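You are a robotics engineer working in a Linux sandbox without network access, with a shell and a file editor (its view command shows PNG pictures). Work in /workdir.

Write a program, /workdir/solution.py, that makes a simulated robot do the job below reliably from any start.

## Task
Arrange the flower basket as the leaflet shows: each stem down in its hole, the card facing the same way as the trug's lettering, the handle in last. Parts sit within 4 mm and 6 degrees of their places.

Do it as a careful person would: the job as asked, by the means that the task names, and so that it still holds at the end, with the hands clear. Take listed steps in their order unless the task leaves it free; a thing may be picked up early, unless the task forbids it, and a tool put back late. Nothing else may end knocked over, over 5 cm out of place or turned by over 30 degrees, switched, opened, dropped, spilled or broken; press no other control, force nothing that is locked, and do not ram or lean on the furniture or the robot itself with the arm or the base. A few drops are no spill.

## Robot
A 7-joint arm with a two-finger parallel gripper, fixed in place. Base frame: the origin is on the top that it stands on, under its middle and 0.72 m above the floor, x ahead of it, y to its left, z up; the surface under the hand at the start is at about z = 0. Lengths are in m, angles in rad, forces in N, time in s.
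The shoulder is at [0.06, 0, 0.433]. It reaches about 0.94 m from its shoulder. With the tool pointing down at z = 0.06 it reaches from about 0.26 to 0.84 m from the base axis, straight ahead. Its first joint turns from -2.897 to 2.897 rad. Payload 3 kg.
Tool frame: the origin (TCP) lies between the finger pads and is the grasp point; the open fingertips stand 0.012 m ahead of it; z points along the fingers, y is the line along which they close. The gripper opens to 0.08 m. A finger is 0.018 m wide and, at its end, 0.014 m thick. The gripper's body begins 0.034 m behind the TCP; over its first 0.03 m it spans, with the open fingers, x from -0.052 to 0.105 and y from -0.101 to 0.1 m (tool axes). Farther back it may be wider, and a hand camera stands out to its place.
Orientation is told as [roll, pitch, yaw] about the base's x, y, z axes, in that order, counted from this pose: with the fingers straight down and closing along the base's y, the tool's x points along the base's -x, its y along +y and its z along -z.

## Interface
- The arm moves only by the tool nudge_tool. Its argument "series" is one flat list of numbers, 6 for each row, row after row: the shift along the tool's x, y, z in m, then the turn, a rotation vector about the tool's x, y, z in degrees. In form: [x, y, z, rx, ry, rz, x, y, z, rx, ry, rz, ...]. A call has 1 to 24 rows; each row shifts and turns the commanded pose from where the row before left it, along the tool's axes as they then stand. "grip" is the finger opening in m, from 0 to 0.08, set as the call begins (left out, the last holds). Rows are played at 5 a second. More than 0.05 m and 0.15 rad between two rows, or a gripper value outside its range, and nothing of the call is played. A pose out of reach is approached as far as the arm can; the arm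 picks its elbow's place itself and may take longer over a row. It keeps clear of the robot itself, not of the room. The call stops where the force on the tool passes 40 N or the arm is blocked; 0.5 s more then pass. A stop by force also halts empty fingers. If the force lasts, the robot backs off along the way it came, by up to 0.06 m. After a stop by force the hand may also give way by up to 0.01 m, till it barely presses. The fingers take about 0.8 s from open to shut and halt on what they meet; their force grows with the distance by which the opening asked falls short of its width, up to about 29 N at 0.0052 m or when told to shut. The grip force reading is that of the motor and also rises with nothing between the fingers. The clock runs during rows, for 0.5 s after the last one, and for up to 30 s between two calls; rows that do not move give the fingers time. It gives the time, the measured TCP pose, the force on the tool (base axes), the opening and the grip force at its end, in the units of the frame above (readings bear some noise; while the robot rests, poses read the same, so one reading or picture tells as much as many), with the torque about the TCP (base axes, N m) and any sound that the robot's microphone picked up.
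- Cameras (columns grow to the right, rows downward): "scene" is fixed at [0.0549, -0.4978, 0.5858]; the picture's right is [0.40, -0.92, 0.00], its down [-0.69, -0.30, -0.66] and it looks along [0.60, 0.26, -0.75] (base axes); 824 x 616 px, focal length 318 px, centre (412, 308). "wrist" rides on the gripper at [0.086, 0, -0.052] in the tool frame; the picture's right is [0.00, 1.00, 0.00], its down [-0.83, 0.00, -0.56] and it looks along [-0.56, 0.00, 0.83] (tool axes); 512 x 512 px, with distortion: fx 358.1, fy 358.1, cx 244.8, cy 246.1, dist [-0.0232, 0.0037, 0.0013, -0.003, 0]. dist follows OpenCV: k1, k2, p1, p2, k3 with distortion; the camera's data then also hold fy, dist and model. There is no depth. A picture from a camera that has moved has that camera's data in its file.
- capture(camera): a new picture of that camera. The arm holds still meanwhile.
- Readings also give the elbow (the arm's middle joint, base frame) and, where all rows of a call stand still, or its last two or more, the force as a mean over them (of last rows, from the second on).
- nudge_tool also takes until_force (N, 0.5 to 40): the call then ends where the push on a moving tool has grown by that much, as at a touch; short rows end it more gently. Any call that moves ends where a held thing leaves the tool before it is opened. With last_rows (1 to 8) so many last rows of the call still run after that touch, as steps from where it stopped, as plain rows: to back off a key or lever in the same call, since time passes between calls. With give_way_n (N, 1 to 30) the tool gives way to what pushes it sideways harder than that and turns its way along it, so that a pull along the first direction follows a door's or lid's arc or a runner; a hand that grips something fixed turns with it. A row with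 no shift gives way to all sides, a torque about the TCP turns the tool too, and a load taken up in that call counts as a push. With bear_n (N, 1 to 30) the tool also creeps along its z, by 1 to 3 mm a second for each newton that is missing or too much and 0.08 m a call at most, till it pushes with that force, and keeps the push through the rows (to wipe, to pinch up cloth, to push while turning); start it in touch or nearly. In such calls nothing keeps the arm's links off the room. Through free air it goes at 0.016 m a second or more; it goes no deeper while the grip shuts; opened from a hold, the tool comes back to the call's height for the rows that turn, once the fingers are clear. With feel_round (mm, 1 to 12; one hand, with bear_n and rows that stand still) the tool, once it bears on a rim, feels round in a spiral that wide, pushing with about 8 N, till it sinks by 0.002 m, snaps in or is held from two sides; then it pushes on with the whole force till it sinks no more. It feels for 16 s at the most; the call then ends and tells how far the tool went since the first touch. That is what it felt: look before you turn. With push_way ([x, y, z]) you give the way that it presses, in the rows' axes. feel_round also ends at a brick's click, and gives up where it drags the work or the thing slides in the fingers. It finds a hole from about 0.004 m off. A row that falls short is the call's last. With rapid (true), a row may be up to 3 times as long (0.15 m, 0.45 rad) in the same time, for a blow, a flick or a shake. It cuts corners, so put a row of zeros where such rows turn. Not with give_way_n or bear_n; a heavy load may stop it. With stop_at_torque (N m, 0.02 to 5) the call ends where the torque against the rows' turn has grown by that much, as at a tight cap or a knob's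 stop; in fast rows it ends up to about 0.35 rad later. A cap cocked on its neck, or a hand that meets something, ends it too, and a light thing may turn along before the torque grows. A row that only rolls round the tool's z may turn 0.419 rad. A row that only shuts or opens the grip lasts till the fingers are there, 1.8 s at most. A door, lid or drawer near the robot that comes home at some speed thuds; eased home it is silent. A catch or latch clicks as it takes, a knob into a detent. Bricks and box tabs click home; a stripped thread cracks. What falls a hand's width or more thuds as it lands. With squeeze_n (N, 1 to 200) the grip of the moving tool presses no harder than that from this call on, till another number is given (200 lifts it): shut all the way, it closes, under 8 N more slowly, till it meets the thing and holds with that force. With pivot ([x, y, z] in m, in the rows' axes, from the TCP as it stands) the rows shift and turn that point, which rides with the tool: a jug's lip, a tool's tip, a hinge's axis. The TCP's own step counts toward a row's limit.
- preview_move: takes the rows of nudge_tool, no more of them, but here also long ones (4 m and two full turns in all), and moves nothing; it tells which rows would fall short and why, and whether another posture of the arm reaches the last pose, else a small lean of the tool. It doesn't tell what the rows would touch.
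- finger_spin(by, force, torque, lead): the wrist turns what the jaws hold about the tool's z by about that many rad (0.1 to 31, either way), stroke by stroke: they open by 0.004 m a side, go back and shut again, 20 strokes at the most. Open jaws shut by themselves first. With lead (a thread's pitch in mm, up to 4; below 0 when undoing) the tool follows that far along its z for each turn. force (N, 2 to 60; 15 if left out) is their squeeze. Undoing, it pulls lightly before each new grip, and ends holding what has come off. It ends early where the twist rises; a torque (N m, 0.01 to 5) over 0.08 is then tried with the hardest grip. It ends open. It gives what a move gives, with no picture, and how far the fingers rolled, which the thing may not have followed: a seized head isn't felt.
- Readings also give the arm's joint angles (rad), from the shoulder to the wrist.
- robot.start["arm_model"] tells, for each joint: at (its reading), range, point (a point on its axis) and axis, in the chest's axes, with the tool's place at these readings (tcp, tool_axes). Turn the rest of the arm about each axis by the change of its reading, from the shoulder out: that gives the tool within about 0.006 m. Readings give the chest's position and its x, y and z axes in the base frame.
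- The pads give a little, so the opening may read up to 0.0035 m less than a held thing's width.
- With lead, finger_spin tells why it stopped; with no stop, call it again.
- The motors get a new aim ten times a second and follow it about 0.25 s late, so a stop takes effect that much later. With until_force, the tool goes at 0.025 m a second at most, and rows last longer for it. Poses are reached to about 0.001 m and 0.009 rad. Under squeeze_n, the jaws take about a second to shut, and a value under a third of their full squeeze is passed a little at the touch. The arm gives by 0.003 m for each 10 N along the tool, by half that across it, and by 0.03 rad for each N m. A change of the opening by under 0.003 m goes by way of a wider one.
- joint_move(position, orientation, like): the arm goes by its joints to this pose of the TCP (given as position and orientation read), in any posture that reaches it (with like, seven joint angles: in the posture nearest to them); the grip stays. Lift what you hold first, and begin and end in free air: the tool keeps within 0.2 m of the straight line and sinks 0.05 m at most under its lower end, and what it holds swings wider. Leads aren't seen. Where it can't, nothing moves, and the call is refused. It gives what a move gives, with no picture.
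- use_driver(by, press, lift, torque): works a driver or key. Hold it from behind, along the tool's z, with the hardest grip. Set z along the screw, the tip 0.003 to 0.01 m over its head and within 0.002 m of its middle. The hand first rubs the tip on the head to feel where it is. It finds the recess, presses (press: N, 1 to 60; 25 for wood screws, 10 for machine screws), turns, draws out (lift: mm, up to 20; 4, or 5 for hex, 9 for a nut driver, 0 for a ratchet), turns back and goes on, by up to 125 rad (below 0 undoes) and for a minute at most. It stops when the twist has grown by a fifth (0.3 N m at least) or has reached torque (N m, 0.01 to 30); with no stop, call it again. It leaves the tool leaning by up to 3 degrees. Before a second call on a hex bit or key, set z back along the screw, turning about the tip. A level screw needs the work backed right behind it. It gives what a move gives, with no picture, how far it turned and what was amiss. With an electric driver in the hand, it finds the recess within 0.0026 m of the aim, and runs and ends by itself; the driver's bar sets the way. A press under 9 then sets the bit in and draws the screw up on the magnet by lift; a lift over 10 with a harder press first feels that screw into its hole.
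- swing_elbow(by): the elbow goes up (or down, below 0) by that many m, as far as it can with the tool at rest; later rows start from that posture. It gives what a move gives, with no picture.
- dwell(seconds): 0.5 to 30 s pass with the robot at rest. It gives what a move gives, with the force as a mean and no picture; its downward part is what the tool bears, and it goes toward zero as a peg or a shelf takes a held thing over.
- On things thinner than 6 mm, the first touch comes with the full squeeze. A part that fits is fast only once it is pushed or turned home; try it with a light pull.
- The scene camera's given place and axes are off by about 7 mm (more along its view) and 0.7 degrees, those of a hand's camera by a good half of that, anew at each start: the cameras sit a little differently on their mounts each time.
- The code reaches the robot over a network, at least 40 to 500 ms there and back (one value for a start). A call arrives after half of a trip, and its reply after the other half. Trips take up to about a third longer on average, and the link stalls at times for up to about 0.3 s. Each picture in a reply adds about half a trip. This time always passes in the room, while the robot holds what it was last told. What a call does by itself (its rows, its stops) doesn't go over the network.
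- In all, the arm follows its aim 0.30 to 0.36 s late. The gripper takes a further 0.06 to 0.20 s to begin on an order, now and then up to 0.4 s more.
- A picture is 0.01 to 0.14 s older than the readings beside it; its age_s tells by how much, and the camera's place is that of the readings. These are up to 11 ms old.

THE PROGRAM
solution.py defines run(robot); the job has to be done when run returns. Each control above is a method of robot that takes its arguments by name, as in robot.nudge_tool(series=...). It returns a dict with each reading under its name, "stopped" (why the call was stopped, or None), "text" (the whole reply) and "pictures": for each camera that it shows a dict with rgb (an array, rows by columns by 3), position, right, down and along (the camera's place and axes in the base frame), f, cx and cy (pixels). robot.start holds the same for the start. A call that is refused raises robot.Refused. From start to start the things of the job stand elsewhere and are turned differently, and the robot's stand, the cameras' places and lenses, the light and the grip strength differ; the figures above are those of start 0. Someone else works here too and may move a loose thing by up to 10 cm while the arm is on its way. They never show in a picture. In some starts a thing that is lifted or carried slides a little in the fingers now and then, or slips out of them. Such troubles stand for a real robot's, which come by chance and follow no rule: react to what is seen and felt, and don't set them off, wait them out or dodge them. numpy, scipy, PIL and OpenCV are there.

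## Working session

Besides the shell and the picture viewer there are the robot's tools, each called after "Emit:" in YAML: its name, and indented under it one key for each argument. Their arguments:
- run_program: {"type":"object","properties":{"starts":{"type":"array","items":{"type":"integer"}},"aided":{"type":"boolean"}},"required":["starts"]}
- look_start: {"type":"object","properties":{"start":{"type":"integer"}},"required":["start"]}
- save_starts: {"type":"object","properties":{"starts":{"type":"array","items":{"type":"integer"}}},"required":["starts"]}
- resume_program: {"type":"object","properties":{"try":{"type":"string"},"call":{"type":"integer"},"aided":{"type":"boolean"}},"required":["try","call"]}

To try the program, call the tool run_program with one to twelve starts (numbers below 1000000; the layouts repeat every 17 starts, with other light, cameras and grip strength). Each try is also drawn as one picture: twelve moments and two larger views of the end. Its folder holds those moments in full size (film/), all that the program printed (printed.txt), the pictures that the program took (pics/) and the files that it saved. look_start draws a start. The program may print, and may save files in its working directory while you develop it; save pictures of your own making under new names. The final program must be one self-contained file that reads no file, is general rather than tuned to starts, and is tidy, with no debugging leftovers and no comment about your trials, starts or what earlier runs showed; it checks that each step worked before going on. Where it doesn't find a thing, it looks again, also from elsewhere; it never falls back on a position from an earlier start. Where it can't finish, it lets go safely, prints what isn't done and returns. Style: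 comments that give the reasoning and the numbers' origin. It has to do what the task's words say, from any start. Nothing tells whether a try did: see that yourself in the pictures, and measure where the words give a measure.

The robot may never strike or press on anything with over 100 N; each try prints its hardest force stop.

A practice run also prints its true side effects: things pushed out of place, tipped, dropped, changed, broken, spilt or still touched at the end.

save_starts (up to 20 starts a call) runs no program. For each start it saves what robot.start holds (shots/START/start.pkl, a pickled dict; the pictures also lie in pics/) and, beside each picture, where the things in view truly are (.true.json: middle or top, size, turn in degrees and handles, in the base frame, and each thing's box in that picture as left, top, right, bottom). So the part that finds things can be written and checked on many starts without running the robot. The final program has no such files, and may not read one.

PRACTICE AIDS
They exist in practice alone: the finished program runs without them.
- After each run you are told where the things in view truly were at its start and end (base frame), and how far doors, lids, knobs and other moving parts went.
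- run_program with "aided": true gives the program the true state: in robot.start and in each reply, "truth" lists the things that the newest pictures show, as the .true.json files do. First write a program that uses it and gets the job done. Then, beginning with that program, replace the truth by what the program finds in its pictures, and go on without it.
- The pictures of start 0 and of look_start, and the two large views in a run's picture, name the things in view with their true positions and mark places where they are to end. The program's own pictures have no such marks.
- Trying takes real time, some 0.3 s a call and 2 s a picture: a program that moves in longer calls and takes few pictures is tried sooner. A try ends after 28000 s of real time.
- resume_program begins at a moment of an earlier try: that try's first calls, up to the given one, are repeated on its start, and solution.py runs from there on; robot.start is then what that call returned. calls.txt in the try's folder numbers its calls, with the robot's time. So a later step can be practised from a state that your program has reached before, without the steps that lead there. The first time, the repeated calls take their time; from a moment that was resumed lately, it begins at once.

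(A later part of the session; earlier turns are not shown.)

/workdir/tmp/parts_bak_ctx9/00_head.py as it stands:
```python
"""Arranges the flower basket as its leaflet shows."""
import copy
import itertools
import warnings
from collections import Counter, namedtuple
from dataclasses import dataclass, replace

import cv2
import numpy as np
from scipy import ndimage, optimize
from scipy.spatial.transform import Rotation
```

```bash
cd /workdir; cat parts/00_head.py parts/10_geometry.py parts/20_clearance.py
```

```text
"""Arranges the flower basket as its leaflet shows."""
import contextlib
import copy
import itertools
import warnings
from collections import Counter, namedtuple
from dataclasses import dataclass, replace

import cv2
import numpy as np
from scipy import ndimage
from scipy.spatial.distance import cdist
from scipy.spatial.transform import Rotation


# ---------------------------------------------------------------------------------------------
# Geometry. Poses are 4 x 4 matrices; most helpers also take stacks of them.
# ---------------------------------------------------------------------------------------------

UP = np.array([0.0, 0.0, 1.0])
TOOL_DOWN = np.diag([-1.0, 1.0, -1.0])  # the tool's axes at roll = pitch = yaw = 0


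class Trouble(Exception):
    """The job cannot go on; the message says why."""


class Mishap(Exception):
    """A step went wrong but may be tried again, after a fresh look at some places."""

    def __init__(self, message, *places):
        super().__init__(message)
        self.places = places


def norm(vectors):
    return np.sqrt(np.einsum("...i,...i", vectors, vectors))


def unit(vectors):
    vectors = np.asarray(vectors, float)
    return vectors / np.maximum(norm(vectors), 1e-12)[..., None]


def cheapest(costs):
    """The indices of the finite costs, lowest first."""
    return np.argsort(costs)[:np.isfinite(costs).sum()]


def heading(angle):
    """The level unit vector at this angle from the base's x."""
    return np.stack([np.cos(angle), np.sin(angle), np.zeros_like(angle, float)], -1)


def cone(*tilts, count=12):
    """Upward directions at these tilts from the vertical, count of them round each."""
    round_about = heading(np.arange(count) * 2 * np.pi / count)
    return np.concatenate([np.cos(tilt) * UP + np.sin(tilt) * round_about if tilt else UP[None]
                           for tilt in tilts])


def spin(vectors):
    """The rotation matrices of rotation vectors."""
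    vectors = np.asarray(vectors, float)
    return Rotation.from_rotvec(vectors.reshape(-1, 3)).as_matrix().reshape(*vectors.shape, 3)


def turn_of(rotations):
    """The rotation vectors of rotation matrices."""
    flat = Rotation.from_matrix(rotations.reshape(-1, 3, 3))
    return flat.as_rotvec().reshape(rotations.shape[:-1])


def pose(position=(0, 0, 0), rotation=np.eye(3)):
    position, rotation = np.asarray(position, float), np.asarray(rotation, float)
    result = np.zeros(np.broadcast_shapes(position.shape[:-1], rotation.shape[:-2]) + (4, 4))
    result[..., :3, :3], result[..., :3, 3], result[..., 3, 3] = rotation, position, 1
    return result


def flat_pose(x, y, yaw, z=0.0):
    return pose((x, y, z), spin(yaw * UP))


HALF_TURN = flat_pose(0, 0, np.pi)


def yaw_of(frame):
    return np.arctan2(frame[1, 0], frame[0, 0])


def inverse(frames):
    back = np.swapaxes(frames[..., :3, :3], -1, -2)
    return pose(-(back @ frames[..., :3, 3:])[..., 0], back)


def carry(frames, points):
    """Points given in a frame (or in each of a stack of frames), told in its parent's axes."""
    points = np.asarray(points, float)
    if frames.ndim == 2 or points.ndim == 1:
        return np.einsum("...ij,...j->...i", frames[..., :3, :3], points) + frames[..., :3, 3]
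    return points @ np.swapaxes(frames[..., :3, :3], -1, -2) + frames[..., None, :3, 3]


def shifted(frames, offset):
    return pose(frames[..., :3, 3] + offset, frames[..., :3, :3])


def gap_between(a, b):
    """How far apart two poses are: in m and in rad."""
    turn = turn_of(np.swapaxes(a[..., :3, :3], -1, -2) @ b[..., :3, :3])
    return norm(a[..., :3, 3] - b[..., :3, 3]), norm(turn)


def straight(start, end, step, turn):
    """Poses on the straight way to end, at most step and turn apart; start is left out."""
    length, angle = gap_between(start, end)
    count = int(max(1, np.ceil(length / step), np.ceil(angle / turn)))
    share = np.arange(1, count + 1)[:, None] / count
    whole = turn_of(start[:3, :3].T @ end[:3, :3])
    return pose(start[:3, 3] + share * (end[:3, 3] - start[:3, 3]),
                start[:3, :3] @ spin(share * whole))


def across(axis):
    """Two unit vectors square to axis and to each other; the first is level."""
    level = np.cross(UP, axis)
    first = unit(level) if norm(level) > 1e-6 else np.array([0.0, 1.0, 0.0])
    return first, np.cross(axis, first)


# ---------------------------------------------------------------------------------------------
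# Clearance. Things are boxes and balls; the hand is boxes along its own axes, the arm balls.
# ---------------------------------------------------------------------------------------------

NO_BALLS = np.zeros((0, 4))
Shape = namedtuple("Shape", "boxes balls", defaults=((), NO_BALLS))


def box(frame, low, high):
    """The box between two corners given in frame, as its middle's pose and its half sizes."""
    low, high = np.asarray(low, float), np.asarray(high, float)
    return frame @ pose((low + high) / 2), np.abs(high - low) / 2


def rod(start, end, radius):
    """A round bar as a row of balls (x, y, z, radius), a radius apart."""
    count = int(np.ceil(norm(np.subtract(end, start)) / radius)) + 1
    return np.column_stack([np.linspace(start, end, count), np.full(count, radius)])


def bounds(balls):
    """The middle and the radius of one ball round them all."""
    middle = balls[:, :3].mean(0)
    return middle, (norm(balls[:, :3] - middle) + balls[:, 3]).max()


def carry_balls(frame, balls):
    return np.column_stack([carry(frame, balls[:, :3]), balls[:, 3]])


# The hand as (low corner, high corner, room to leave), in the tool's axes. The spans are the
# data sheet's, split into parts as the scene camera shows them. The arm tracks to 1 mm and
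# 0.01 rad, so the room grows from 1.5 mm at the fingers to 10 mm at the wrist.
HAND_PARTS = (
    ((-0.023, -0.102, -0.060), (0.023, 0.102, -0.034), 0.004),   # body, finger side
    ((-0.032, -0.104, -0.125), (0.032, 0.104, -0.060), 0.006),   # body, flange side, cable
    ((-0.053, -0.020, -0.082), (-0.020, 0.020, -0.042), 0.004),  # box on its back
    ((0.074, -0.014, -0.082), (0.110, 0.014, -0.044), 0.004),    # camera
    ((0.020, -0.007, -0.100), (0.080, 0.007, -0.064), 0.004),    # camera's boom
    ((-0.046, -0.097, -0.150), (0.046, 0.046, -0.098), 0.008),   # last link with its buttons
    ((-0.046, -0.046, -0.260), (0.046, 0.046, -0.150), 0.010),   # wrist
)
# A finger as (half width, thickness, from z, to z): it thickens toward its root.
FINGER_PARTS = ((0.009, 0.0145, -0.009, 0.012), (0.010, 0.021, -0.020, -0.009),
                (0.0105, 0.027, -0.036, -0.020))
FINGER_ROOM = 0.0015
ARM_ROOM = 0.015
# The robot's own stand, as the scene camera shows it: foot, plate, the base's back, mast, and
# the base's round column.
STAND = Shape([box(np.eye(4), (-0.140, -0.125, 0.00), (0.125, 0.140, 0.07)),
               box(np.eye(4), (-0.200, -0.140, 0.07), (0.153, 0.218, 0.10)),
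               box(np.eye(4), (-0.100, -0.097, 0.10), (0.050, 0.097, 0.20)),
               box(np.eye(4), (-0.190, 0.130, 0.10), (-0.110, 0.210, 1.20))],
              np.linspace((0.06, 0, 0.11, 0.078), (0.06, 0, 0.45, 0.06), 12))


def slab(height):
    """All that is under a height."""
    return Shape([box(np.eye(4), (-3, -3, -1), (3, 3, height))])


def hand_boxes(opening, fingers=True, body=True):
    """Middles, half sizes and the room to leave, for the hand at a finger opening."""
    parts = list(HAND_PARTS) if body else []
    if fingers:
        parts += [((-half, side * opening / 2, low), (half, side * (opening / 2 + thick), high),
                   FINGER_ROOM) for side in (-1, 1) for half, thick, low, high in FINGER_PARTS]
    low, high, room = (np.array(column, float) for column in zip(*parts))
    return (low + high) / 2, np.abs(high - low) / 2, room


def outside(offsets, halves):
    """Signed distance from boxes, of points told from their middles along their axes."""
    excess = np.abs(offsets) - halves
    return norm(np.maximum(excess, 0)) + np.minimum(excess.max(-1), 0)


def boxes_apart(frames, halves, middles, own_halves):
    """Widest gap over the 15 separating axes between boxes at frames (n) and each of some
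    boxes (m) that lie along the axes: n x m, below 0 where they overlap."""
    rotation = frames[:, :3, :3]
    slant = np.abs(rotation)
    offset = frames[:, None, :3, 3] - middles
    gap = (np.abs(offset) - own_halves - (slant @ halves[..., None])[:, None, :, 0]).max(-1)
    gap = np.maximum(gap, (np.abs(offset @ rotation) - halves[:, None] - own_halves @ slant).max(-1))
    theirs = slant[:, :, [1, 2, 0]] * halves[:, None, [2, 0, 1]] \
        + slant[:, :, [2, 0, 1]] * halves[:, None, [1, 2, 0]]
    for i, j, k in ((0, 1, 2), (1, 2, 0), (2, 0, 1)):
        span = np.abs(offset[..., k, None] * rotation[:, None, j]
                      - offset[..., j, None] * rotation[:, None, k])
        ours = own_halves[:, j, None] * slant[:, None, k] + own_halves[:, k, None] * slant[:, None, j]
        length = np.sqrt(np.maximum(1 - rotation[:, None, i] ** 2, 0))
        edge = (span - ours - theirs[:, None, i]) / np.maximum(length, 1e-3)
        gap = np.maximum(gap, np.where(length > 1e-3, edge, -np.inf).max(-1))
    return gap


class Obstacles:
    """A set of shapes that the hand, the arm and what they hold must keep off."""

    FAR = 0.06  # gaps wider than this are all alike

    def __init__(self, shapes):
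        self.shapes = list(shapes)
        boxes = [each for shape in self.shapes for each in shape.boxes]
        self.frames = np.array([frame for frame, _ in boxes]).reshape(-1, 4, 4)
        self.halves = np.array([half for _, half in boxes]).reshape(-1, 3)
        self.back = inverse(self.frames)
        self.clusters = [(shape.balls, *bounds(shape.balls)) for shape in self.shapes if len(shape.balls)]

    def _from_boxes(self, points):
        """Distance of each point (n) from each box (m): n x m."""
        return outside(carry(self.back, points), self.halves[:, None]).T

    def point_gap(self, points):
        """Distance from each point to the nearest shape, up to FAR at least."""
        flat = points.reshape(-1, 3)
        gap = self._from_boxes(flat).min(1, initial=1.0)
        for balls, middle, size in self.clusters:
            near = np.flatnonzero(norm(flat - middle) - size < np.minimum(gap, 2.5 * self.FAR))
            if len(near):
                apart = cdist(flat[near], balls[:, :3]) - balls[:, 3]
                gap[near] = np.minimum(gap[near], apart.min(1))
        return gap.reshape(points.shape[:-1])

    def hand_gap(self, tools, hand, far=FAR):
        """What is left, beyond the room it needs, between the hand and the shapes at each pose."""
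        middles, halves, room = hand
        gap, back = np.full(len(tools), far), inverse(tools)
        # A ball of 0.19 m round the middle of the hand's body holds all of it.
        core, reach = carry(tools, (0.0, 0.0, -0.11)), 0.19 + far
        which, other = np.nonzero(self._from_boxes(core) < reach)
        apart = boxes_apart(back[which] @ self.frames[other], self.halves[other], middles, halves)
        np.minimum.at(gap, which, (apart - room).min(1))
        for balls, middle, size in self.clusters:
            if norm(core - middle).min(initial=9) > reach + size:
                continue
            rough = outside(carry(back, middle)[:, None] - middles, halves) - size - room
            which, part = np.nonzero(rough < gap[:, None])
            local = carry(back[which], balls[:, :3]) - middles[part, None]
            apart = (outside(local, halves[part, None]) - balls[:, 3]).min(1) - room[part]
            np.minimum.at(gap, which, apart)
        return gap

    def load_gap(self, tools, load):
        """The same for balls that ride with the tool."""
        gap = np.full(len(tools), self.FAR)
        for balls in np.array_split(load, len(load) // 40 + 1) if len(load) else []:
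            middle, size = bounds(balls)
            near = self.point_gap(carry(tools, middle)) < size + gap
            apart = self.point_gap(carry(tools[near], balls[:, :3])) - balls[:, 3]
            gap[near] = np.minimum(gap[near], apart.min(1))
        return gap

    def hides(self, eyes, points):
        """Whether the shapes hide each of some points from each eye: eyes x points."""
        ways, runs = unit(eyes[:, None] - points), np.geomspace(0.002, 0.22, 18)[:, None]
        return self.point_gap(points[:, None] + runs * ways[:, :, None]).min(-1) < 0
```

```bash
cd /workdir; cat parts/30_arm.py
```

```text
# ---------------------------------------------------------------------------------------------
# The arm: its kinematics, ways between poses, and the calls that move it.
# ---------------------------------------------------------------------------------------------

OPEN = 0.08
SWING_ROOMS = (0.025, 0.012)  # to leave round a move by the joints: as a rule, and in a tight corner
Exit = namedtuple("Exit", "length joints tool")


class Chain:
    """Forward and inverse kinematics from the arm model that the robot gives."""

    SPARE = 0.06  # rad to keep from a joint's ends; the model is good to about 0.01 rad

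    def __init__(self, start):
        model = start["arm_model"]
        chest = pose(start["chest position"], np.transpose(start["chest axes"]))
        self.rest = np.array(model["at"])
        self.low, self.high = np.transpose(model["range"])
        self.axes = unit(np.array(model["axis"]) @ chest[:3, :3].T)
        self.points = carry(chest, model["point"])
        self.tool = chest @ pose(model["tcp"], np.transpose(model["tool_axes"]))
        self.crosses = np.cross(np.eye(3), self.axes[:, None])
        # Balls round the links, each with the joint it rides on: upper arm, elbow, forearm,
        # wrist. The forearm's flat half and the wrist's cap lie on the right of the arm.
        shoulder, upper, elbow, wrist = self.points[1:5]
        left, along = self.axes[5], self.axes[4]
        self.links = [(2, rod((shoulder + upper) / 2, upper, 0.07)),
                      (3, rod(elbow - 0.05 * self.axes[3], elbow + 0.05 * self.axes[3], 0.07)),
                      (4, rod(wrist - 0.33 * along, wrist - 0.2 * along, 0.065)),
                      (4, rod(wrist - 0.2 * along - 0.05 * left, wrist - 0.08 * left, 0.045)),
                      (5, rod(wrist - 0.07 * left, wrist, 0.058))]

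    def motions(self, joints):
        """How each link has moved from the model's posture: n x 7 poses."""
        angle = (joints - self.rest)[..., None, None]
        rotation = np.eye(3) + np.sin(angle) * self.crosses \
            + (1 - np.cos(angle)) * (self.crosses @ self.crosses)
        result = pose(self.points - (rotation @ self.points[..., None])[..., 0], rotation)
        for joint in range(1, 7):
            result[:, joint] = result[:, joint - 1] @ result[:, joint]
        return result

    def forward(self, joints):
        return self.motions(joints)[:, 6] @ self.tool

    def link_balls(self, joints):
        moved = self.motions(joints)
        middles = np.concatenate([carry(moved[:, j], balls[:, :3]) for j, balls in self.links], 1)
        return middles, np.concatenate([balls[:, 3] for _, balls in self.links])

    def spare(self, joints):
        return np.minimum(joints - self.low, self.high - joints).min(-1)

    def strain(self, joints):
        """A cost that is low for postures with the elbow up and all joints off their ends."""
        near = np.maximum(0.45 - np.minimum(joints - self.low, self.high - joints), 0)
        return 6 * (near ** 2).sum(-1) + 0.12 * joints[..., 2] ** 2 + 0.04 * joints[..., 4] ** 2 \
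            + 2 * np.maximum(0.7 - joints[..., 3], 0)

    def solve(self, joints, tools, rounds, ease=0.0):
        """Damped least-squares steps toward the tool poses, and whether each got there. With
        ease the elbow also swings to less strain; without, it moves least, as the robot's does."""
        for _ in range(rounds):
            moved = self.motions(joints)
            now = moved[:, 6] @ self.tool
            axes = (moved[..., :3, :3] @ self.axes[..., None])[..., 0]
            points = (moved[..., :3, :3] @ self.points[..., None])[..., 0] + moved[..., :3, 3]
            # Turns count as the shift they cause 0.3 m away.
            columns = np.concatenate([np.cross(axes, now[:, None, :3, 3] - points), 0.3 * axes], -1)
            turn = turn_of(tools[:, :3, :3] @ np.swapaxes(now[:, :3, :3], 1, 2))
            error = np.concatenate([tools[:, :3, 3] - now[:, :3, 3], 0.3 * turn], -1)
            push = np.maximum(0.45 - (joints - self.low), 0) - np.maximum(0.45 - (self.high - joints), 0)
            wish = ease * (3 * push - joints * (0, 0, 0.12, 0, 0.04, 0, 0))
            rows = np.swapaxes(columns, 1, 2)
            damping = (2e-5 + 0.05 * (error ** 2).sum(-1))[:, None, None] * np.eye(6)
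            wanted = error[..., None] - rows @ wish[..., None]
            step = wish + (columns @ np.linalg.solve(rows @ columns + damping, wanted))[..., 0]
            step /= np.maximum(np.abs(step).max(-1, keepdims=True) / 0.5, 1)
            joints = np.clip(joints + step, self.low + self.SPARE, self.high - self.SPARE)
        length, angle = gap_between(self.forward(joints), tools)
        return joints, (length < 0.0015) & (angle < 0.01)

    def postures(self, tools, now):
        """Postures for each tool pose, from several first guesses: n x guesses x 7, and which hold."""
        shapes = np.array([(0, 0.2, 0, 2.2, 0, 0.8, 0), (0.6, 0.3, -0.7, 2.2, 1.2, 1.0, 0),
                           (-0.6, 0.3, 0.7, 2.2, -1.2, 1.0, 0), (0.9, 0.6, -1.2, 2.3, -1.3, 0.8, 0),
                           (-0.9, 0.6, 1.2, 2.3, 1.3, 0.8, 0)])
        wrist = carry(tools, (0.0, 0.0, -0.2)) - self.points[0]
        guess = np.tile(shapes, (len(tools), 1, 1))
        guess[..., 0] += np.arctan2(wrist[:, 1], wrist[:, 0])[:, None]
        guess = np.concatenate([guess, np.tile(now, (len(tools), 1, 1))], 1).reshape(-1, 7)
        goals = np.repeat(tools, len(shapes) + 1, 0)
        # The last joint starts at the roll that fits best, taken within its range.
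        left = np.swapaxes(self.forward(guess)[:, :3, :3], 1, 2) @ goals[:, :3, :3]
        roll = guess[:, 6] + np.arctan2(left[:, 1, 0] - left[:, 0, 1], left[:, 0, 0] + left[:, 1, 1])
        middle = (self.low[6] + self.high[6]) / 2
        guess[:, 6] = (roll - middle + np.pi) % (2 * np.pi) - np.pi + middle
        joints, _ = self.solve(np.clip(guess, self.low, self.high), goals, 22, ease=0.35)
        joints, good = self.solve(joints, goals, 5)
        return joints.reshape(len(tools), -1, 7), good.reshape(len(tools), -1)

    def track(self, joints, way):
        """The postures along a row of close poses, or None if the arm cannot follow it."""
        result, joints = [], joints[None]
        for tool in way:
            after, good = self.solve(joints, tool[None], 3)
            if not good[0] or np.abs(after - joints).max() > 0.45:
                return None
            joints = after
            result.append(joints[0])
        return np.array(result)


class Arm:
    """The robot, with its last readings and the pose that it was last told."""

    def __init__(self, robot):
        self.robot, self.chain = robot, Chain(robot.start)
        self.load = NO_BALLS  # what the hand holds, in the tool's axes
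        self.chance = np.random.default_rng(0)
        self._read(robot.start)
        self.aim, self.opening = self.tool, self.width

    def _read(self, reply):
        rotation = Rotation.from_euler("xyz", reply["orientation"]).as_matrix() @ TOOL_DOWN
        self.tool = pose(reply["position"], rotation)
        self.joints = np.array(reply["joint angles"])
        self.width, self.force = reply["grip_width"], np.array(reply["wrist_force"])
        self.stopped = reply["stopped"]

    # -- Calls ---------------------------------------------------------------------------------

    def _play(self, way, rest=1, **options):
        """Plays close poses as rows, then rests; tells whether the tool got there unhindered."""
        way = np.concatenate([way, np.repeat(way[-1:], rest, 0)])
        for first in range(0, len(way), 24):
            part = way[first:first + 24]
            steps = inverse(np.concatenate([self.aim[None], part[:-1]])) @ part
            rows = np.column_stack([steps[:, :3, 3], np.degrees(turn_of(steps[:, :3, :3]))])
            self._read(self.robot.nudge_tool(series=rows.round(6).ravel().tolist(), **options))
            self.aim = part[-1]
            if self.stopped:
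                break
        length, angle = gap_between(self.aim, self.tool)
        if self.stopped or length > 0.006 or angle > 0.04:
            self.aim = self.tool
            return False
        return True

    def line(self, *stops, step=0.035, **options):
        """Goes straight from stop to stop at step m a row (a row lasts 0.2 s)."""
        corners = [self.aim, *stops]
        turn = min(0.13, 4 * step)
        return self._play(np.concatenate([straight(a, b, step, turn)
                                          for a, b in zip(corners, corners[1:])]), **options)

    def shift(self, offset, **options):
        return self.line(shifted(self.aim, offset), **options)

    def trim(self, goal, point):
        """Brings the tool to goal, as judged at a point that rides with it. Joint friction leaves
        about 0.7 mm after any move, and a full correction overshoots, so it makes 70 % at a time."""
        for _ in range(4):
            at = carry(self.tool, point)
            shift, turn = carry(goal, point) - at, turn_of(goal[:3, :3] @ self.tool[:3, :3].T)
            if norm(shift * (1, 1, 0.5)) < 0.0004 and norm(turn) < 0.004:
                break
            self.line(pose(at + 0.7 * shift, spin(0.7 * turn)) @ pose(-at) @ self.aim)

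    def grip(self, opening, **options):
        """Sets the opening and waits for the fingers; returns the width that they then read."""
        self.opening = float(np.clip(opening, 0, OPEN))
        self._play(self.aim[None], rest=0, grip=self.opening, **options)
        return self.width

    def swing(self, joints, tool):
        """Goes by the joints to a pose; tells whether it got there in the posture asked."""
        with warnings.catch_warnings(action="ignore"):  # at a pitch of 90 degrees any roll will do
            angles = Rotation.from_matrix(tool[:3, :3] @ TOOL_DOWN).as_euler("xyz")
        try:
            self._read(self.robot.joint_move(position=tool[:3, 3].tolist(),
                                             orientation=angles.tolist(), like=joints.tolist()))
        except self.robot.Refused:
            return False
        arrived = not self.stopped and gap_between(tool, self.tool)[0] < 0.006
        self.aim = tool if arrived else self.tool
        return arrived

    # -- Ways ----------------------------------------------------------------------------------

    def body_gap(self, joints, obstacles):
        """What is left between the arm's links and the obstacles, beyond the room they need."""
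        middles, radii = self.chain.link_balls(joints)
        others = Obstacles(shape for shape in obstacles.shapes if shape is not STAND)
        gap = (others.point_gap(middles) - radii).min(1) - ARM_ROOM
        # Only the forearm and the wrist can swing down to the stand.
        far = len(self.chain.links[0][1]) + len(self.chain.links[1][1])
        to_stand = (Obstacles([STAND]).point_gap(middles[:, far:]) - radii[far:]).min(1)
        return np.minimum(gap, to_stand)

    def _gaps(self, tools, joints, obstacles):
        hand = hand_boxes(max(self.opening, self.width))
        return np.minimum.reduce([obstacles.hand_gap(tools, hand), self.body_gap(joints, obstacles),
                                  obstacles.load_gap(tools, self.load)])

    def _straight_way(self, joints, start, end, obstacles, room):
        """The posture after a straight move that keeps room from the obstacles, else None.
        Near an end that is itself closer than that, the move only has to come no closer."""
        way = np.concatenate([start[None], straight(start, end, 0.015, 0.08)])
        from_start, to_end = (norm(way[:, :3, 3] - each[:3, 3]) for each in (start, end))

        def keeps_off(gaps):
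            need = np.minimum(min(gaps[0], 0.001) + 0.06 * from_start, min(gaps[-1], 0.001) + 0.06 * to_end)
            return (gaps >= np.minimum(need - 0.001, room)).all()

        if not keeps_off(obstacles.hand_gap(way, hand_boxes(max(self.opening, self.width)))) \
                or not keeps_off(obstacles.load_gap(way, self.load)):
            return None
        postures = self.chain.track(joints, way)
        return postures[-1] if postures is not None and keeps_off(self.body_gap(postures, obstacles)) else None

    def _swing_clear(self, start, end, obstacles, room):
        count = int(np.abs(end - start).max() / (2 * room)) + 2  # a link's end goes up to 0.9 m a rad
        postures = np.linspace(start, end, count)
        return all(self._gaps(self.chain.forward(part), part, obstacles).min() > room
                   for part in (postures[len(postures) // 9::len(postures) // 4 + 1], postures))

    def _legs(self, start, end):
        """A swing as legs. The robot refuses one that strays 0.2 m from the line or dips 0.05 m,
        so those are split."""
        tools = self.chain.forward(np.linspace(start, end, 21))
        places = tools[:, :3, 3]
        if norm(places - np.linspace(places[0], places[-1], 21)).max() < 0.13 \
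                and places[:, 2].min() > min(places[0, 2], places[-1, 2]) - 0.03:
            return [(end, tools[-1])]
        return self._legs(start, (start + end) / 2) + self._legs((start + end) / 2, end)

    def holding(self, width, load):
        """The arm as it would be with another opening and load, to plan with."""
        other = copy.copy(self)
        other.opening, other.width, other.load = width, width, load
        return other

    def exits(self, joints, tool, obstacles, room=SWING_ROOMS[0]):
        """Yields the Exits to free air that lie straight from a pose, nearest first. Up is tried
        first, then back, then aslant."""
        inward = unit((self.chain.points[0] - tool[:3, 3]) * (1, 1, 0))
        inward *= np.clip(4 * norm((tool[:3, 3] - self.chain.points[0])[:2]) - 1.8, -0.4, 0.6)
        ways = unit([UP, UP - 0.4 * tool[:3, 2], UP + inward, -tool[:3, 2], *cone(0.6, 1.1, count=8)])
        hand = hand_boxes(max(self.opening, self.width))
        for length in (0.0, 0.07, 0.14, 0.22, 0.32):
            ends = shifted(tool, length * ways[:None if length else 1])
            ends = ends[np.minimum(obstacles.hand_gap(ends, hand), obstacles.load_gap(ends, self.load)) > room + 0.002]
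            for end in ends:
                after = self._straight_way(joints, tool, end, obstacles, 0.008)
                if after is not None and self._gaps(end[None], after[None], obstacles)[0] > room + 0.002:
                    yield Exit(length, after, end)
                    break

    def lowest(self, tool):
        """The height of the lowest point of the hand and its load at a pose."""
        middles, halves, _ = hand_boxes(max(self.opening, self.width))
        return tool[2, 3] + min((middles @ tool[2, :3] - halves @ np.abs(tool[2, :3])).min(),
                                (self.load[:, :3] @ tool[2, :3] - self.load[:, 3]).min(initial=0))

    def withdraw(self, obstacles, height=0.0):
        """Goes straight out to free air, and on up, if it can, till the hand is well over a height."""
        _, joints, end = next(self.exits(self.joints, self.aim, obstacles), (0, self.joints, self.aim))
        stops, lack = [end], height + 0.04 - self.lowest(end)
        for rise in np.array([1, 0.6, 0.3] if lack > 0.005 and height else []) * lack:
            after = self._straight_way(joints, end, shifted(end, rise * UP), obstacles, 0.012)
            if after is not None and self.chain.strain(after) < self.chain.strain(joints) + 0.4 \
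                    and self._gaps(shifted(end, rise * UP)[None], after[None], obstacles)[0] > 0.027:
                stops.append(shifted(end, rise * UP))
                break
        if gap_between(self.aim, stops[-1])[0] > 0.001:
            self.line(*stops, step=0.025)

    def _branches(self, tree, other, obstacles, room):
        """New ways for a tree of ways, roomiest first. Each goes on from the nearest way's end
        toward one of the other tree's ends, or toward a posture with the hand high."""
        ends, theirs = (np.array([way[-1] for way in each]) for each in (tree, other))
        aims = np.concatenate([each[self.chance.integers(len(each), size=12)] for each in (ends, theirs)])
        aims[::2, 1:6] = -0.3, 0, 2.2, 0, 1.2
        aims += self.chance.normal(0, 0.4, aims.shape)
        aims = np.clip(aims, self.chain.low + 0.1, self.chain.high - 0.1)
        nearest = norm(aims[:, None] - ends).argmin(1)
        steps = aims - ends[nearest]
        steps *= 1.8 * room / np.abs(steps).max(1, keepdims=True)
        rays = ends[nearest, None] + np.arange(1, 11)[:, None] * steps[:, None]
        flat = rays.reshape(-1, 7)
        gaps = self._gaps(self.chain.forward(flat), flat, obstacles).reshape(len(rays), -1)
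        gaps[self.chain.spare(rays) < 0.05] = -1
        last = np.cumprod(gaps > room, 1).sum(1) - 1
        return [tree[nearest[index]] + [rays[index, last[index]]]
                for index in np.argsort(-gaps[np.arange(len(rays)), last]) if last[index] > 1]

    def _roam(self, firsts, lasts, obstacles, room):
        """Postures to swing through from one of firsts to one of lasts, or None. Random trees
        grow from both sides till they meet; then the way's corners are cut."""
        trees = [[[each] for each in side] for side in (firsts, lasts)]
        for side in (0, 1) * 15:
            tree, other = trees[side], trees[1 - side]
            new = self._branches(tree, other, obstacles, room)
            tree += new
            for way in new[:3]:
                meets = min(other, key=lambda each: norm(each[-1] - way[-1]))
                if self._swing_clear(way[-1], meets[-1], obstacles, room):
                    whole, kept = (way + meets[::-1])[::1 - 2 * side], [0]
                    while kept[-1] < len(whole) - 1:
                        kept += [next((later for later in range(len(whole) - 1, kept[-1] + 1, -1)
                                       if self._swing_clear(whole[kept[-1]], whole[later], obstacles, room)),
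                                      kept[-1] + 1)]
                    return [whole[index] for index in kept]
        return None

    def route(self, joints, tool, obstacles, onward=()):
        """Legs to a pose, each (posture or None for a straight move, pose); None if there is no
        way. A straight move is taken if the arm can also follow the onward poses after it."""
        length, angle = gap_between(self.aim, tool)
        if length < 0.35 and angle < 1.7:
            after = self._straight_way(self.joints, self.aim, tool, obstacles, 0.012)
            if after is not None and self.chain.strain(after) < self.chain.strain(joints) + 0.3 \
                    and self.follows(after, [tool, *onward], obstacles) is not None:
                return [(None, tool)]
        for room in SWING_ROOMS:
            sides = [list(self.exits(*each, obstacles, room)) for each in ((self.joints, self.aim), (joints, tool))]
            pairs = sorted(itertools.product(*sides), key=lambda pair: pair[0].length + pair[1].length)
            way = next(([out.joints, into.joints] for out, into in pairs
                        if self._swing_clear(out.joints, into.joints, obstacles, room)), None)
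            if pairs and not way:
                way = self._roam(*([each.joints for each in side] for side in sides), obstacles, room)
            if way:
                out, into = next((out, into) for out, into in pairs if out.joints is way[0] and into.joints is way[-1])
                legs = [leg for a, b in zip(way, way[1:]) for leg in self._legs(a, b)]
                return [(None, out.tool)] * (out.length > 0) + legs[:-1] + [(into.joints, into.tool)] \
                    + [(None, tool)] * (into.length > 0)
        return None

    def follows(self, joints, stops, obstacles):
        """The posture after going straight through some stops with the links clear, else None."""
        way = [stops[0][None]] + [straight(a, b, 0.02, 0.1) for a, b in zip(stops, stops[1:])]
        postures = self.chain.track(joints, np.concatenate(way))
        return postures[-1] if postures is not None and self.body_gap(postures, obstacles).min() > 0 else None

    def travel(self, legs, obstacles):
        """Goes along a route; tells whether it got to the end. Where the robot will not swing, as
        close to itself or to the table, the tool goes as much of that way in rows as it can."""
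        for joints, tool in legs:
            if not (self.line(tool) if joints is None else self.swing(joints, tool)):
                if joints is not None and not self.stopped:
                    tools = self.chain.forward(np.linspace(self.joints, joints, 13))[1:]
                    count = next((count for count in (12, 8, 5, 3)
                                  if self.follows(self.joints, [self.aim, *tools[:count]], obstacles) is not None), 0)
                    if count:
                        self.line(*tools[:count])
                return False
        return True

    def reachable(self, tools, obstacles, effort=0.1):
        """For each pose the best posture and its cost (infinite where there is none)."""
        joints, good = self.chain.postures(tools, self.joints)
        cost = self.chain.strain(joints) + effort * np.abs(joints - self.joints).max(-1)
        gap = np.full(good.shape, -1.0)
        gap[good] = self.body_gap(joints[good], obstacles)
        cost = np.where(gap > 0, cost + 20 * np.maximum(0.02 - gap, 0), np.inf)
        best = cost.argmin(1)
        return joints[np.arange(len(tools)), best], cost.min(1)

    def go_to_any(self, tools, costs, obstacles, height):
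        """Goes to the cheapest of some poses that is clear, within reach and over a height, if
        there is one. It keeps over that height on the way too, unless it cannot rise to it."""
        wider = Obstacles(obstacles.shapes + [slab(height)])
        self.withdraw(obstacles, height)
        on_the_way = wider if self.lowest(self.aim) > height + 0.03 else obstacles
        gap = np.minimum(wider.hand_gap(tools, hand_boxes(max(self.opening, self.width))),
                         wider.load_gap(tools, self.load))
        costs = np.where(gap > 0.015, costs + 10 * np.maximum(0.03 - gap, 0), np.inf)
        order = cheapest(costs)
        for first in range(0, min(len(order), 400), 80):
            batch = order[first:first + 80]
            joints, strain = self.reachable(tools[batch], wider)
            for best in cheapest(costs[batch] + strain)[:3]:
                legs = self.route(joints[best], tools[batch[best]], on_the_way)
                if legs is not None and self.travel(legs, on_the_way):
                    return True
        return False
```

```bash
cd /workdir; cat parts/40_picture.py parts/50_table.py parts/60_look.py parts/65_things.py
```

```text
# ---------------------------------------------------------------------------------------------
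# Pictures: where their pixels look, and what colour they are.
# ---------------------------------------------------------------------------------------------

# Hue, how far it may be off, and the least and most saturation of each material, read from
# pictures with the colour cast taken out. The table and the walls stay under 0.1 of saturation.
COLOURS = {"blue": (205, 18, 0.16, 2), "green": (120, 66, 0.05, 2), "wood": (28, 13, 0.25, 0.78),
           "yellow": (44, 12, 0.62, 2), "purple": (272, 24, 0.20, 2), "pink": (334, 14, 0.20, 0.58),
           "red": (353, 11, 0.55, 2)}


def ramp(values, level, width):
    """Goes from 0 to 1 as values pass level, over width."""
    return np.clip((values - level) / width + 0.5, 0, 1)


class Camera:
    """What is learnt about one camera in this run: its colour cast and its mounting error."""

    def __init__(self):
        self.error, self.balance = np.eye(4), None

    def learn_colours(self, rgb):
        """Takes the darker greys of a picture for the table."""
        pixels = rgb[::4, ::4].reshape(-1, 3) + 1.0
        top = pixels.max(1)
        grey = pixels[(pixels.min(1) > 0.72 * top) & (top > 30)]
        grey = grey[grey[:, 1] < 1.5 * np.percentile(grey[:, 1], 15)]
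        self.balance = np.median(grey[:, 1:2] / grey, 0)


class Picture:
    """A picture with its lens's distortion taken out."""

    def __init__(self, data, camera):
        self.camera, self.focal, self.masks = camera, data["f"], {}
        self.lens = np.array([[data["f"], 0, data["cx"]], [0, data.get("fy", data["f"]), data["cy"]], [0, 0, 1]])
        axes = np.column_stack([data["right"], data["down"], data["along"]])
        self.given = pose(data["position"], Rotation.from_matrix(axes).as_matrix())
        rgb = np.ascontiguousarray(data["rgb"], np.uint8)
        source = cv2.initUndistortRectifyMap(self.lens, np.array(data.get("dist", np.zeros(5)), float),
                                             None, self.lens, rgb.shape[1::-1], cv2.CV_32FC1)
        self.rgb = cv2.remap(rgb, *source, cv2.INTER_CUBIC, borderMode=cv2.BORDER_REPLICATE)
        self.clear = np.full(rgb.shape[:2], 255, np.uint8)  # 0 where the fingers are
        if camera.balance is None:
            camera.learn_colours(self.rgb)

    @property
    def frame(self):
        return self.given @ self.camera.error

    @property
    def eye(self):
        return self.frame[:3, 3]

    def pixels(self, points):
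        """Where points fall in the picture; outside it if they are behind the camera."""
        frame = self.frame
        scaled = self.lens @ frame[:3, :3].T @ (np.reshape(points, (-1, 3)) - frame[:3, 3]).T
        pixels = np.where(scaled[2] > 0.005, scaled[:2] / np.maximum(scaled[2], 0.005), -1000)
        return np.clip(pixels, -3000, 3000).T.reshape(np.shape(points)[:-1] + (2,))

    def rays(self, pixels):
        scaled = np.column_stack([pixels, np.ones(len(pixels))])
        return unit(scaled @ np.linalg.inv(self.lens).T) @ self.frame[:3, :3].T

    def scale(self, points):
        """Pixels to a metre at these points."""
        return self.focal / np.maximum((points - self.eye) @ self.frame[:3, 2], 0.01)

    def blank(self, points):
        """Leaves out the part of the picture that a convex body covers, with 4 pixels to spare."""
        along = self.frame[:3, 2]
        ahead = points + np.maximum(0.01 - (points - self.eye) @ along, 0)[:, None] * along
        hull = cv2.convexHull(self.pixels(ahead).round().astype(np.int32))
        cv2.fillConvexPoly(self.clear, hull, 0)
        cv2.polylines(self.clear, [hull], True, 0, 8)

    def shows(self, pixels):
        return self.sample(self.clear, pixels) > 0.99

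    @staticmethod
    def sample(image, pixels):
        """An image's values between its pixels, with 255 as 1; 0 outside it."""
        count = pixels.size // 2
        rows = np.zeros((count // 4096 + 1, min(count + 1, 4096), 2), np.float32)  # remap's size limit
        rows.reshape(-1, 2)[:count] = pixels.reshape(-1, 2)
        values = cv2.remap(image, rows, None, cv2.INTER_LINEAR).reshape(-1, *image.shape[2:])
        return values[:count].reshape(pixels.shape[:-1] + image.shape[2:]) / np.float32(255)

    def balanced(self):
        """The picture without its colour cast, smoothed just enough to quiet the grain."""
        return cv2.GaussianBlur(self.rgb * self.camera.balance.astype(np.float32), (0, 0), 0.7) + 3

    def mask(self, colour):
        """How well each pixel fits a colour, from 0 to 255."""
        if not self.masks:
            rgb = self.balanced()
            hue, saturation, value = cv2.split(cv2.cvtColor(rgb, cv2.COLOR_RGB2HSV))
            fits = {name: ramp(-np.abs((hue - middle + 180) % 360 - 180), -off, 6)
                    * ramp(saturation, least, 0.1) * ramp(-saturation, -most, 0.1)
                    for name, (middle, off, least, most) in COLOURS.items()}
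            # A thin stem blurs into its ground. Grey, wood and the trug's blue all have their
            # green halfway between their red and blue, so any more than that is the stem's.
            fits["green"] *= ramp(1 - (rgb[..., 0] + rgb[..., 2]) / (2 * rgb[..., 1]), 0.11, 0.1)
            # The light varies more than twofold over the table, so paper and petals are told by
            # being greyish and brighter than what is round them, or by lying on wood. In the shade
            # the card takes on the board's colour, up to a saturation of 0.31; wood's is over 0.4.
            around = cv2.blur(cv2.erode(cv2.blur(value, (7, 7)), np.ones((15, 15))), (51, 51))
            bright = ramp(value / around + 0.5 * cv2.blur(fits["wood"], (41, 41)), 1.5, 0.3)
            for name, most in (("pale", 0.3), ("card", 0.355)):
                fits[name] = bright * ramp(-saturation, -most, 0.07) * (1 - fits["blue"]) * (1 - fits["green"])
            self.masks = {name: (255 * fit).astype(np.uint8) for name, fit in fits.items()}
        return self.masks[colour]

# ---------------------------------------------------------------------------------------------
# A first, rough map: where on the table there are things at all.
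# ---------------------------------------------------------------------------------------------

CELL = 0.01
_LINE = np.arange(-1.1, 1.1, CELL)
GROUND = np.stack([*np.meshgrid(_LINE, _LINE, indexing="ij"), np.zeros((len(_LINE),) * 2)], -1)


def disc(radius):
    return cv2.getStructuringElement(cv2.MORPH_ELLIPSE, (2 * radius + 1,) * 2)


def coloured_ground(picture):
    """The cells of GROUND under big coloured things that have dark, grey table round them.
    That leaves out the leaflet's prints and whatever lies on the wooden table next door."""
    places = GROUND + 0.02 * UP
    pixels, way = picture.pixels(places), picture.eye - places
    seen = picture.shows(pixels) & (norm(way[..., :2]) < 2.2 * way[..., 2]) & (norm(GROUND) < 1.0)
    _, saturation, value = cv2.split(cv2.cvtColor(255 * picture.sample(picture.balanced(), pixels), cv2.COLOR_RGB2HSV))
    coloured = seen & (saturation > 0.27) & (value > 20)
    labels, count = ndimage.label(cv2.morphologyEx(coloured.astype(np.uint8), cv2.MORPH_OPEN, disc(2)))
    found = np.zeros_like(seen)
    for index in range(1, count + 1):
        blob = (labels == index).astype(np.uint8)
        rim = seen & (cv2.dilate(blob, disc(4)) > cv2.dilate(blob, disc(1)))
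        dark = (saturation[rim] < 0.27) & (value[rim] < 1.1 * np.percentile(value[blob > 0], 80))
        if 0.007 < blob.sum() * CELL ** 2 < 0.25 and dark.sum() > 0.58 * rim.sum():
            found |= blob > 0
    return found


def fence(corners):
    """Walls round the convex hull of places known to be inside the room."""
    hull = cv2.convexHull(np.asarray(corners, np.float32)[:, :2].copy())
    hull = cv2.approxPolyDP(hull, 0.015, True)[:, 0].astype(float)
    walls = []
    for a, b in zip(hull, np.roll(hull, -1, 0)):
        out = unit((b[1] - a[1], a[0] - b[0]))
        out *= np.sign(out @ (a - hull.mean(0)))
        walls.append(box(flat_pose(*a, np.arctan2(out[1], out[0])), (0, -3, -1), (1, 3, 2)))
    return Shape(walls)



# ---------------------------------------------------------------------------------------------
# Looking: bringing the hand's camera to where it sees a place.
# ---------------------------------------------------------------------------------------------


class Eyes:
    """Takes pictures, and keeps those of the hand's camera."""

    def __init__(self, robot, arm):
        self.robot, self.arm, self.pictures = robot, arm, []
        self.wrist, self.scene = Camera(), Camera()
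        self.held = []  # the convex parts of what the hand holds, in the tool's axes
        self.first = Picture(robot.start["pictures"]["wrist"], Camera())
        self.mount = inverse(arm.tool) @ self.first.given

    def in_view(self, tool, points):
        """The share of some points that the hand's camera would have in view at a pose."""
        moved = carry(self.first.given @ inverse(tool @ self.mount), points)
        return self.first.shows(self.first.pixels(moved)).mean()

    def overview(self):
        return Picture(self.robot.capture(camera="scene")["pictures"]["scene"], self.scene)

    def shoot(self):
        return Picture(self.robot.capture(camera="wrist")["pictures"]["wrist"], self.wrist)

    def keep(self, picture):
        """Keeps the picture just taken as one of the table: the fingers and what they hold are left out."""
        fingers = [corners(middle - half, middle + half) for middle, half, _ in zip(*hand_boxes(self.arm.width, body=False))]
        for points in fingers + self.held:
            picture.blank(carry(self.arm.tool, points))
        self.pictures.append(picture)
        return picture

    def snap(self):
        return self.keep(self.shoot())

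    def look(self, target, directions, costs, distances, obstacles, height):
        """A picture of target from one of the directions, each with its cost, and from one of the
        distances, the first being best; None if the arm gets to none of them."""
        eyes = target + np.multiply.outer(distances, directions).reshape(-1, 3)
        cost = np.add.outer(0.25 * np.arange(len(distances)), costs).ravel()
        along = unit(target - eyes)
        right = unit(np.cross(along, (0.6, 0.8, 0.01)))
        axes = np.stack([right, np.cross(along, right), along], -1)
        rolls = spin(np.arange(12)[:, None] * np.pi / 6 * UP)
        tools = (pose(eyes[:, None], axes[:, None] @ rolls) @ inverse(self.mount)).reshape(-1, 4, 4)
        # Poses with the fingers pointing down are the easiest on the arm's wrist.
        cost = np.repeat(cost, len(rolls)) + 0.5 * (1 + tools[:, 2, 2]) \
            + 0.05 * gap_between(self.arm.aim, tools)[1]
        return self.snap() if self.arm.go_to_any(tools, cost, obstacles, height) else None


# ---------------------------------------------------------------------------------------------
# The things of the job. Their measures were taken from calibrated pictures of the hand's camera.
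# ---------------------------------------------------------------------------------------------

# A convex piece of one colour; its outline is checked every spacing m and counts by trust.
Part = namedtuple("Part", "colour points spacing trust", defaults=(0.004, 1.0))


@dataclass(eq=False)
class Kind:
    name: str
    parts: list        # what a fit sees
    shape: Shape       # what the hand keeps off
    marks: list        # for a search: each a colour, points that have it, and points that do not
    anchor: tuple      # where a search begins: colours, point, and radius (None: stands flat)
    turns: np.ndarray  # the orientations that a search tries
    end_on: tuple = (1, 0, 0)  # how badly it shows from along each of its axes
    writing: tuple = None      # half length, -y and z of its line of writing
    drum: tuple = None         # a flower's head: from z, to z, radius


@dataclass(eq=False)
class Thing:
    kind: Kind
    frame: np.ndarray

    def shape(self, frame=None):
        frame = self.frame if frame is None else frame
        boxes, balls = self.kind.shape
        return Shape([(frame @ own, half) for own, half in boxes], carry_balls(frame, balls))

    def balls(self, tool):
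        """The thing as balls in a tool's axes; each box is filled with them."""
        balls = [self.kind.shape.balls[::2]]
        for frame, half in self.kind.shape.boxes:
            radius = np.clip(half.min(), 0.003, 0.01)
            inner = lattice(*[np.linspace(-each, each, int(1.2 * each / radius) + 2)
                              for each in np.maximum(half - radius, 0)])
            balls.append(np.column_stack([carry(frame, inner), np.full(len(inner), radius)]))
        return carry_balls(inverse(tool) @ self.frame, np.concatenate(balls))

    @property
    def upright(self):
        return self.frame[2, 2] > 0.7

    @property
    def anchor(self):
        return carry(self.frame, self.kind.anchor[1])

    @property
    def points(self):
        return carry(self.frame, np.concatenate([part.points for part in self.kind.parts]))

    @property
    def middle(self):
        return (self.points.min(0) + self.points.max(0)) / 2


def lattice(xs, ys, zs):
    return np.array(list(itertools.product(*map(np.atleast_1d, (xs, ys, zs)))), float)


def corners(low, high, bevel=0.0):
    middle, half = np.add(low, high) / 2, np.subtract(high, low) / 2
    insets = bevel * (1 - np.eye(3)) if bevel else np.zeros((1, 3))
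    return (middle + lattice(*[(-1, 1)] * 3) * (half - insets[:, None])).reshape(-1, 3)


def lathe(*profile, count=20):
    """Rings round the z axis, each given as (z, radius) in mm."""
    ring = heading(np.arange(count) * 2 * np.pi / count)
    return np.concatenate([z * UP + radius * ring for z, radius in profile]) / 1000


def tube(start, end, radius):
    first, second = across(unit(np.subtract(end, start)))
    ring = lathe((0, 1000 * radius), count=12)[:, :2] @ np.array([first, second])
    return np.concatenate([start + ring, end + ring])


def stem(length):
    """A flower's stem or the card's pick: 3.9 mm thick, with a round tip."""
    return lathe((0.4, 1), (2, 1.95), (length, 1.95), count=12)


def rim(half_x, half_y, z):
    """Points round a rectangle."""
    return np.concatenate([lattice(half_x * np.linspace(-0.85, 0.85, 5), (-half_y, half_y), z),
                           lattice((-half_x, half_x), half_y * np.linspace(-0.7, 0.7, 3), z)])


def solid(*spans):
    return [box(np.eye(4), low, high) for low, high in spans]


def yaws(step, whole=360):
    return spin(np.radians(np.arange(0, whole, step))[:, None] * UP)


ON_ITS_BACK = spin((-np.pi / 2, 0, 0))
STEM = 0.002

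# The trug: origin under its middle, x along it, the lettering on its -y side.
TRUG_SPAN = (-0.1255, -0.0375, 0), (0.1255, 0.0375, 0.05)
TRUG = Kind("trug", [Part("blue", corners(*TRUG_SPAN))], Shape(solid(TRUG_SPAN)),
            [("blue", rim(0.118, 0.031, 0.048), rim(0.15, 0.062, 0.04))],
            (("blue", "green"), (0, 0, 0.045), None), yaws(6, 180), writing=(0.05, 0.0375, 0.026))
TRUG_FLOOR = 0.012

# The brick: origin under its middle, x along it; five holes in each of two rows.
BRICK_SPAN = (-0.1, -0.027, 0), (0.1, 0.027, 0.058)
BRICK = Kind("brick", [Part("green", corners(*BRICK_SPAN, 0.0012))], Shape(solid(BRICK_SPAN)),
             [("green", rim(0.092, 0.02, 0.05), rim(0.125, 0.052, 0.045))],
             (("green",), (0, 0, 0.05), None), yaws(6, 180))
BRICK_TOP, HOLE_PITCH, HOLE_ROW, HOLE_DEPTH = 0.058, 0.04, 0.016, 0.028

# The two boards: origin under the middle; the flowers' one has three rails, the other three blocks.
BOARD_TOP = 0.008
BOARD_SPAN = (-0.145, -0.1, 0), (0.145, 0.1, BOARD_TOP)
RAILS = [((-half, y - 0.012, 0), (half, y + 0.012, 0.034))
         for half, y in ((0.117, -0.06), (0.117, 0.01), (0.062, 0.075))]
BLOCKS = [((x - 0.013, y - 0.013, 0), (x + 0.013, y + 0.013, 0.036))
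          for x, y in ((-0.113, 0.07), (0.113, 0.07), (0, 0.023))]
RACK, BOARD = (Kind(name, [Part("wood", corners(*BOARD_SPAN), 0.008)], Shape(solid(BOARD_SPAN, *on_it)),
                    [("wood", rim(0.135, 0.09, 0.008), rim(0.165, 0.12, 0.008))],
                    (("wood", "green"), (0, 0, 0.008), None), yaws(6, 180))
               for name, on_it in (("flower board", RAILS), ("handle board", BLOCKS)))

# The leaflet: origin under the middle of its front foot, y toward the wall. It leans back.
LEAFLET_LEAN, LEAFLET_HALF, LEAFLET_HEIGHT, LEAFLET_DEPTH = 0.468, 0.21, 0.297, 0.193
SHEET = pose(rotation=spin((-LEAFLET_LEAN, 0, 0)))
LEAFLET = Kind(
    "leaflet", [Part("pale", carry(SHEET, lattice((-LEAFLET_HALF, LEAFLET_HALF), 0, (0, LEAFLET_HEIGHT))), 0.008)],
    Shape([box(SHEET, (-LEAFLET_HALF, -0.003, 0), (LEAFLET_HALF, 0.1, LEAFLET_HEIGHT + 0.003))]),
    [("pale", carry(SHEET, lattice(np.linspace(-0.2, 0.2, 12), 0, 0.012)), lattice(np.linspace(-0.2, 0.2, 12), -0.015, 0)),
     *[("pale", *(carry(SHEET, lattice(side * x, 0, (0.015, 0.035, 0.055, 0.075))) for x in (0.198, 0.235)))
       for side in (-1, 1)]],
    (("pale",), (0, 0.006, 0.012), None), yaws(5))

# The handle: origin between the tips of its legs, x along its bar, z up.
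LEG_X, BAR_Z, CANE, WRAP, WRAP_HALF, BEND = 0.113, 0.195, 0.005, 0.007, 0.036, 0.06
_ANGLES = np.linspace(0, np.pi / 2, 5)
_HALF_ARCH = np.array([(LEG_X, 0, 0.028), (LEG_X, 0, 0.08), *np.column_stack(
    [LEG_X - BEND + BEND * np.cos(_ANGLES), 0 * _ANGLES, BAR_Z - BEND + BEND * np.sin(_ANGLES)]),
    (WRAP_HALF, 0, BAR_Z)])
CANES = [(a * (side, 1, 1), b * (side, 1, 1)) for side in (-1, 1) for a, b in zip(_HALF_ARCH, _HALF_ARCH[1:])]
TIPS = [(np.array((x, 0, 0)), np.array((x, 0, 0.028))) for x in (-LEG_X, LEG_X)]
_WRAP = (-WRAP_HALF, 0, BAR_Z), (WRAP_HALF, 0, BAR_Z)
HANDLE = Kind(
    "handle", [Part("purple", tube(*_WRAP, WRAP), 0.002)] + [Part("wood", tube(a, b, CANE)) for a, b in CANES],
    Shape(balls=np.concatenate([rod(*_WRAP, WRAP)] + [rod(a, b, CANE + 0.001) for a, b in CANES + TIPS])),
    [("purple", lattice(np.linspace(-0.03, 0.03, 7), 0, BAR_Z),
      np.concatenate([lattice((-0.048, 0.048), 0, BAR_Z), lattice(0, (-0.02, 0.02), BAR_Z)])),
     ("wood", np.array([(a + b) / 2 for a, b in CANES]), lattice((-0.14, 0.14), 0, (0.1, 0.17)))],
    (("purple",), (0, 0, BAR_Z), 0.018), np.concatenate([yaws(3, 180), yaws(3) @ ON_ITS_BACK]),
    end_on=(1.5, 0, 1.5))

# The card: origin at the tip of its pick, z up, the print on its -y side.
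CARD_SPAN = (-0.02, -0.0026, 0.0455), (0.02, 0, 0.074)
CARD = Kind(
    "card", [Part("card", corners(*CARD_SPAN), 0.002), Part("wood", stem(45.5), 0.003)],
    Shape(solid(CARD_SPAN), rod((0, 0, STEM), (0, 0, 0.045), STEM)),
    [("card", lattice((-0.016, -0.009, 0.009, 0.016), -0.0013, (0.048, 0.06, 0.07)),
      np.concatenate([lattice((-0.028, 0.028), 0, (0.05, 0.068)), lattice((-0.012, 0.012), 0, (0.034, 0.084))])),
     ("wood", lattice(0, 0, (0.01, 0.02, 0.03, 0.038)), np.zeros((0, 3)))],
    (("card",), (0, 0, 0.06), 0.017), np.concatenate([yaws(6, 180), yaws(6) @ ON_ITS_BACK]),
    end_on=(1.5, 0, 2), writing=(0.016, 0.0026, 0.053))

# Flowers: origin at the stem's tip, z toward the head. A search tries 1500 even directions.
_RISE = np.linspace(-0.9999, 0.9999, 1500)
_AXES = heading(np.arange(1500) * 2.39996) * np.sqrt(1 - _RISE[:, None] ** 2) + _RISE[:, None] * UP
ANY_AXIS = spin(unit(np.cross(UP, _AXES)) * np.arccos(_RISE)[:, None])


def flower(name, colours, calyx, head, drum):
    """A flower from the (z, radius) profiles of its calyx and its head, in mm. To the touch the
    head is a drum, given as (from z, to z, radius)."""
    neck, (widest, radius) = calyx[0][0], max(head, key=lambda ring: ring[1])
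    middle = (head[0][0] + head[-1][0]) / 2
    parts = [Part("green", stem(neck), 0.002),
             Part(colours[0], lathe(*head), 0.002, 0.15), Part("green", lathe(*calyx), 0.002, 0.15)]
    along = np.linspace(3, calyx[-1][0], 12)
    inner = [(z, 0.7 * r) for z, r in head[1:] if r > 0.6 * radius]
    marks = [(colours[0], lathe(*inner, count=6), lathe((widest, 1.4 * radius + 6), count=8)),
             ("green", lattice(0, 0, along / 1000), lathe((along[3], 12), (along[6], 12), count=5))]
    balls = [rod((0, 0, STEM), (0, 0, neck / 1000), STEM)]
    low, high, wide = drum
    for z, r in calyx + [(z, wide) for z in np.linspace(low + 3, high - 3, (high - low) // 6)]:
        ring = lathe((z, max(r - 3, 0)), count=int(max(1, 1.3 * (r - 3))))
        balls.append(np.column_stack([ring, np.full(len(ring), 0.003)]))
    return Kind(name, parts, Shape(balls=np.concatenate(balls)), marks,
                (colours, (0, 0, middle / 1000), max(radius, 14) / 1000), ANY_AXIS, end_on=(0, 0, 2),
                drum=np.array(drum) / 1000)


_ROSE = ([(46.5, 4), (51, 7)], [(52.5, 8), (56, 12), (60, 14.5), (66, 14), (69.5, 10.3), (71, 4)],
         (54, 72, 15))
RED_ROSE, PINK_ROSE = flower("red rose", ("red",), *_ROSE), flower("pink rose", ("pink",), *_ROSE)
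DAISY = flower("daisy", ("pale", "yellow"), [(86.5, 4.5), (93, 7)],
               [(94, 5), (97, 13), (102, 19.5), (105, 18)], (95, 108, 20))
SUNFLOWER = flower("sunflower", ("yellow",), [(120.5, 4.5), (127, 7)],
                   [(128, 7), (131, 17), (136, 26.3), (138.5, 25)], (129, 142, 27))
LAVENDER = flower("lavender", ("purple",), [(87, 2.1), (89, 2.1)],
                  [(89, 3), (93, 7.4), (103, 7.1), (112, 6.7), (121, 6.1), (130, 5.3), (138, 4.6),
                   (142.5, 2.5)], (90, 145, 7))
ROSES = (RED_ROSE, PINK_ROSE)


def lying(kind, point, yaw, floor=0.0, tip_floor=0.0):
    """A flower that lies with its head at a point and its stem trailing behind a heading; its x
    points down. With no floor for the tip it balances level on its head, as roses do."""
    low, high, radius = kind.drum
    rise = 0 if tip_floor is None else np.arctan((floor + radius - tip_floor - STEM) / (low - STEM))
    rotation = spin(yaw * UP) @ spin((0, np.pi / 2 - rise, 0))
    head = (point[0], point[1], floor + radius * np.cos(rise) + (high - low) / 2 * np.sin(rise))
    return pose(head, rotation) @ pose((0, 0, -(low + high) / 2))
```

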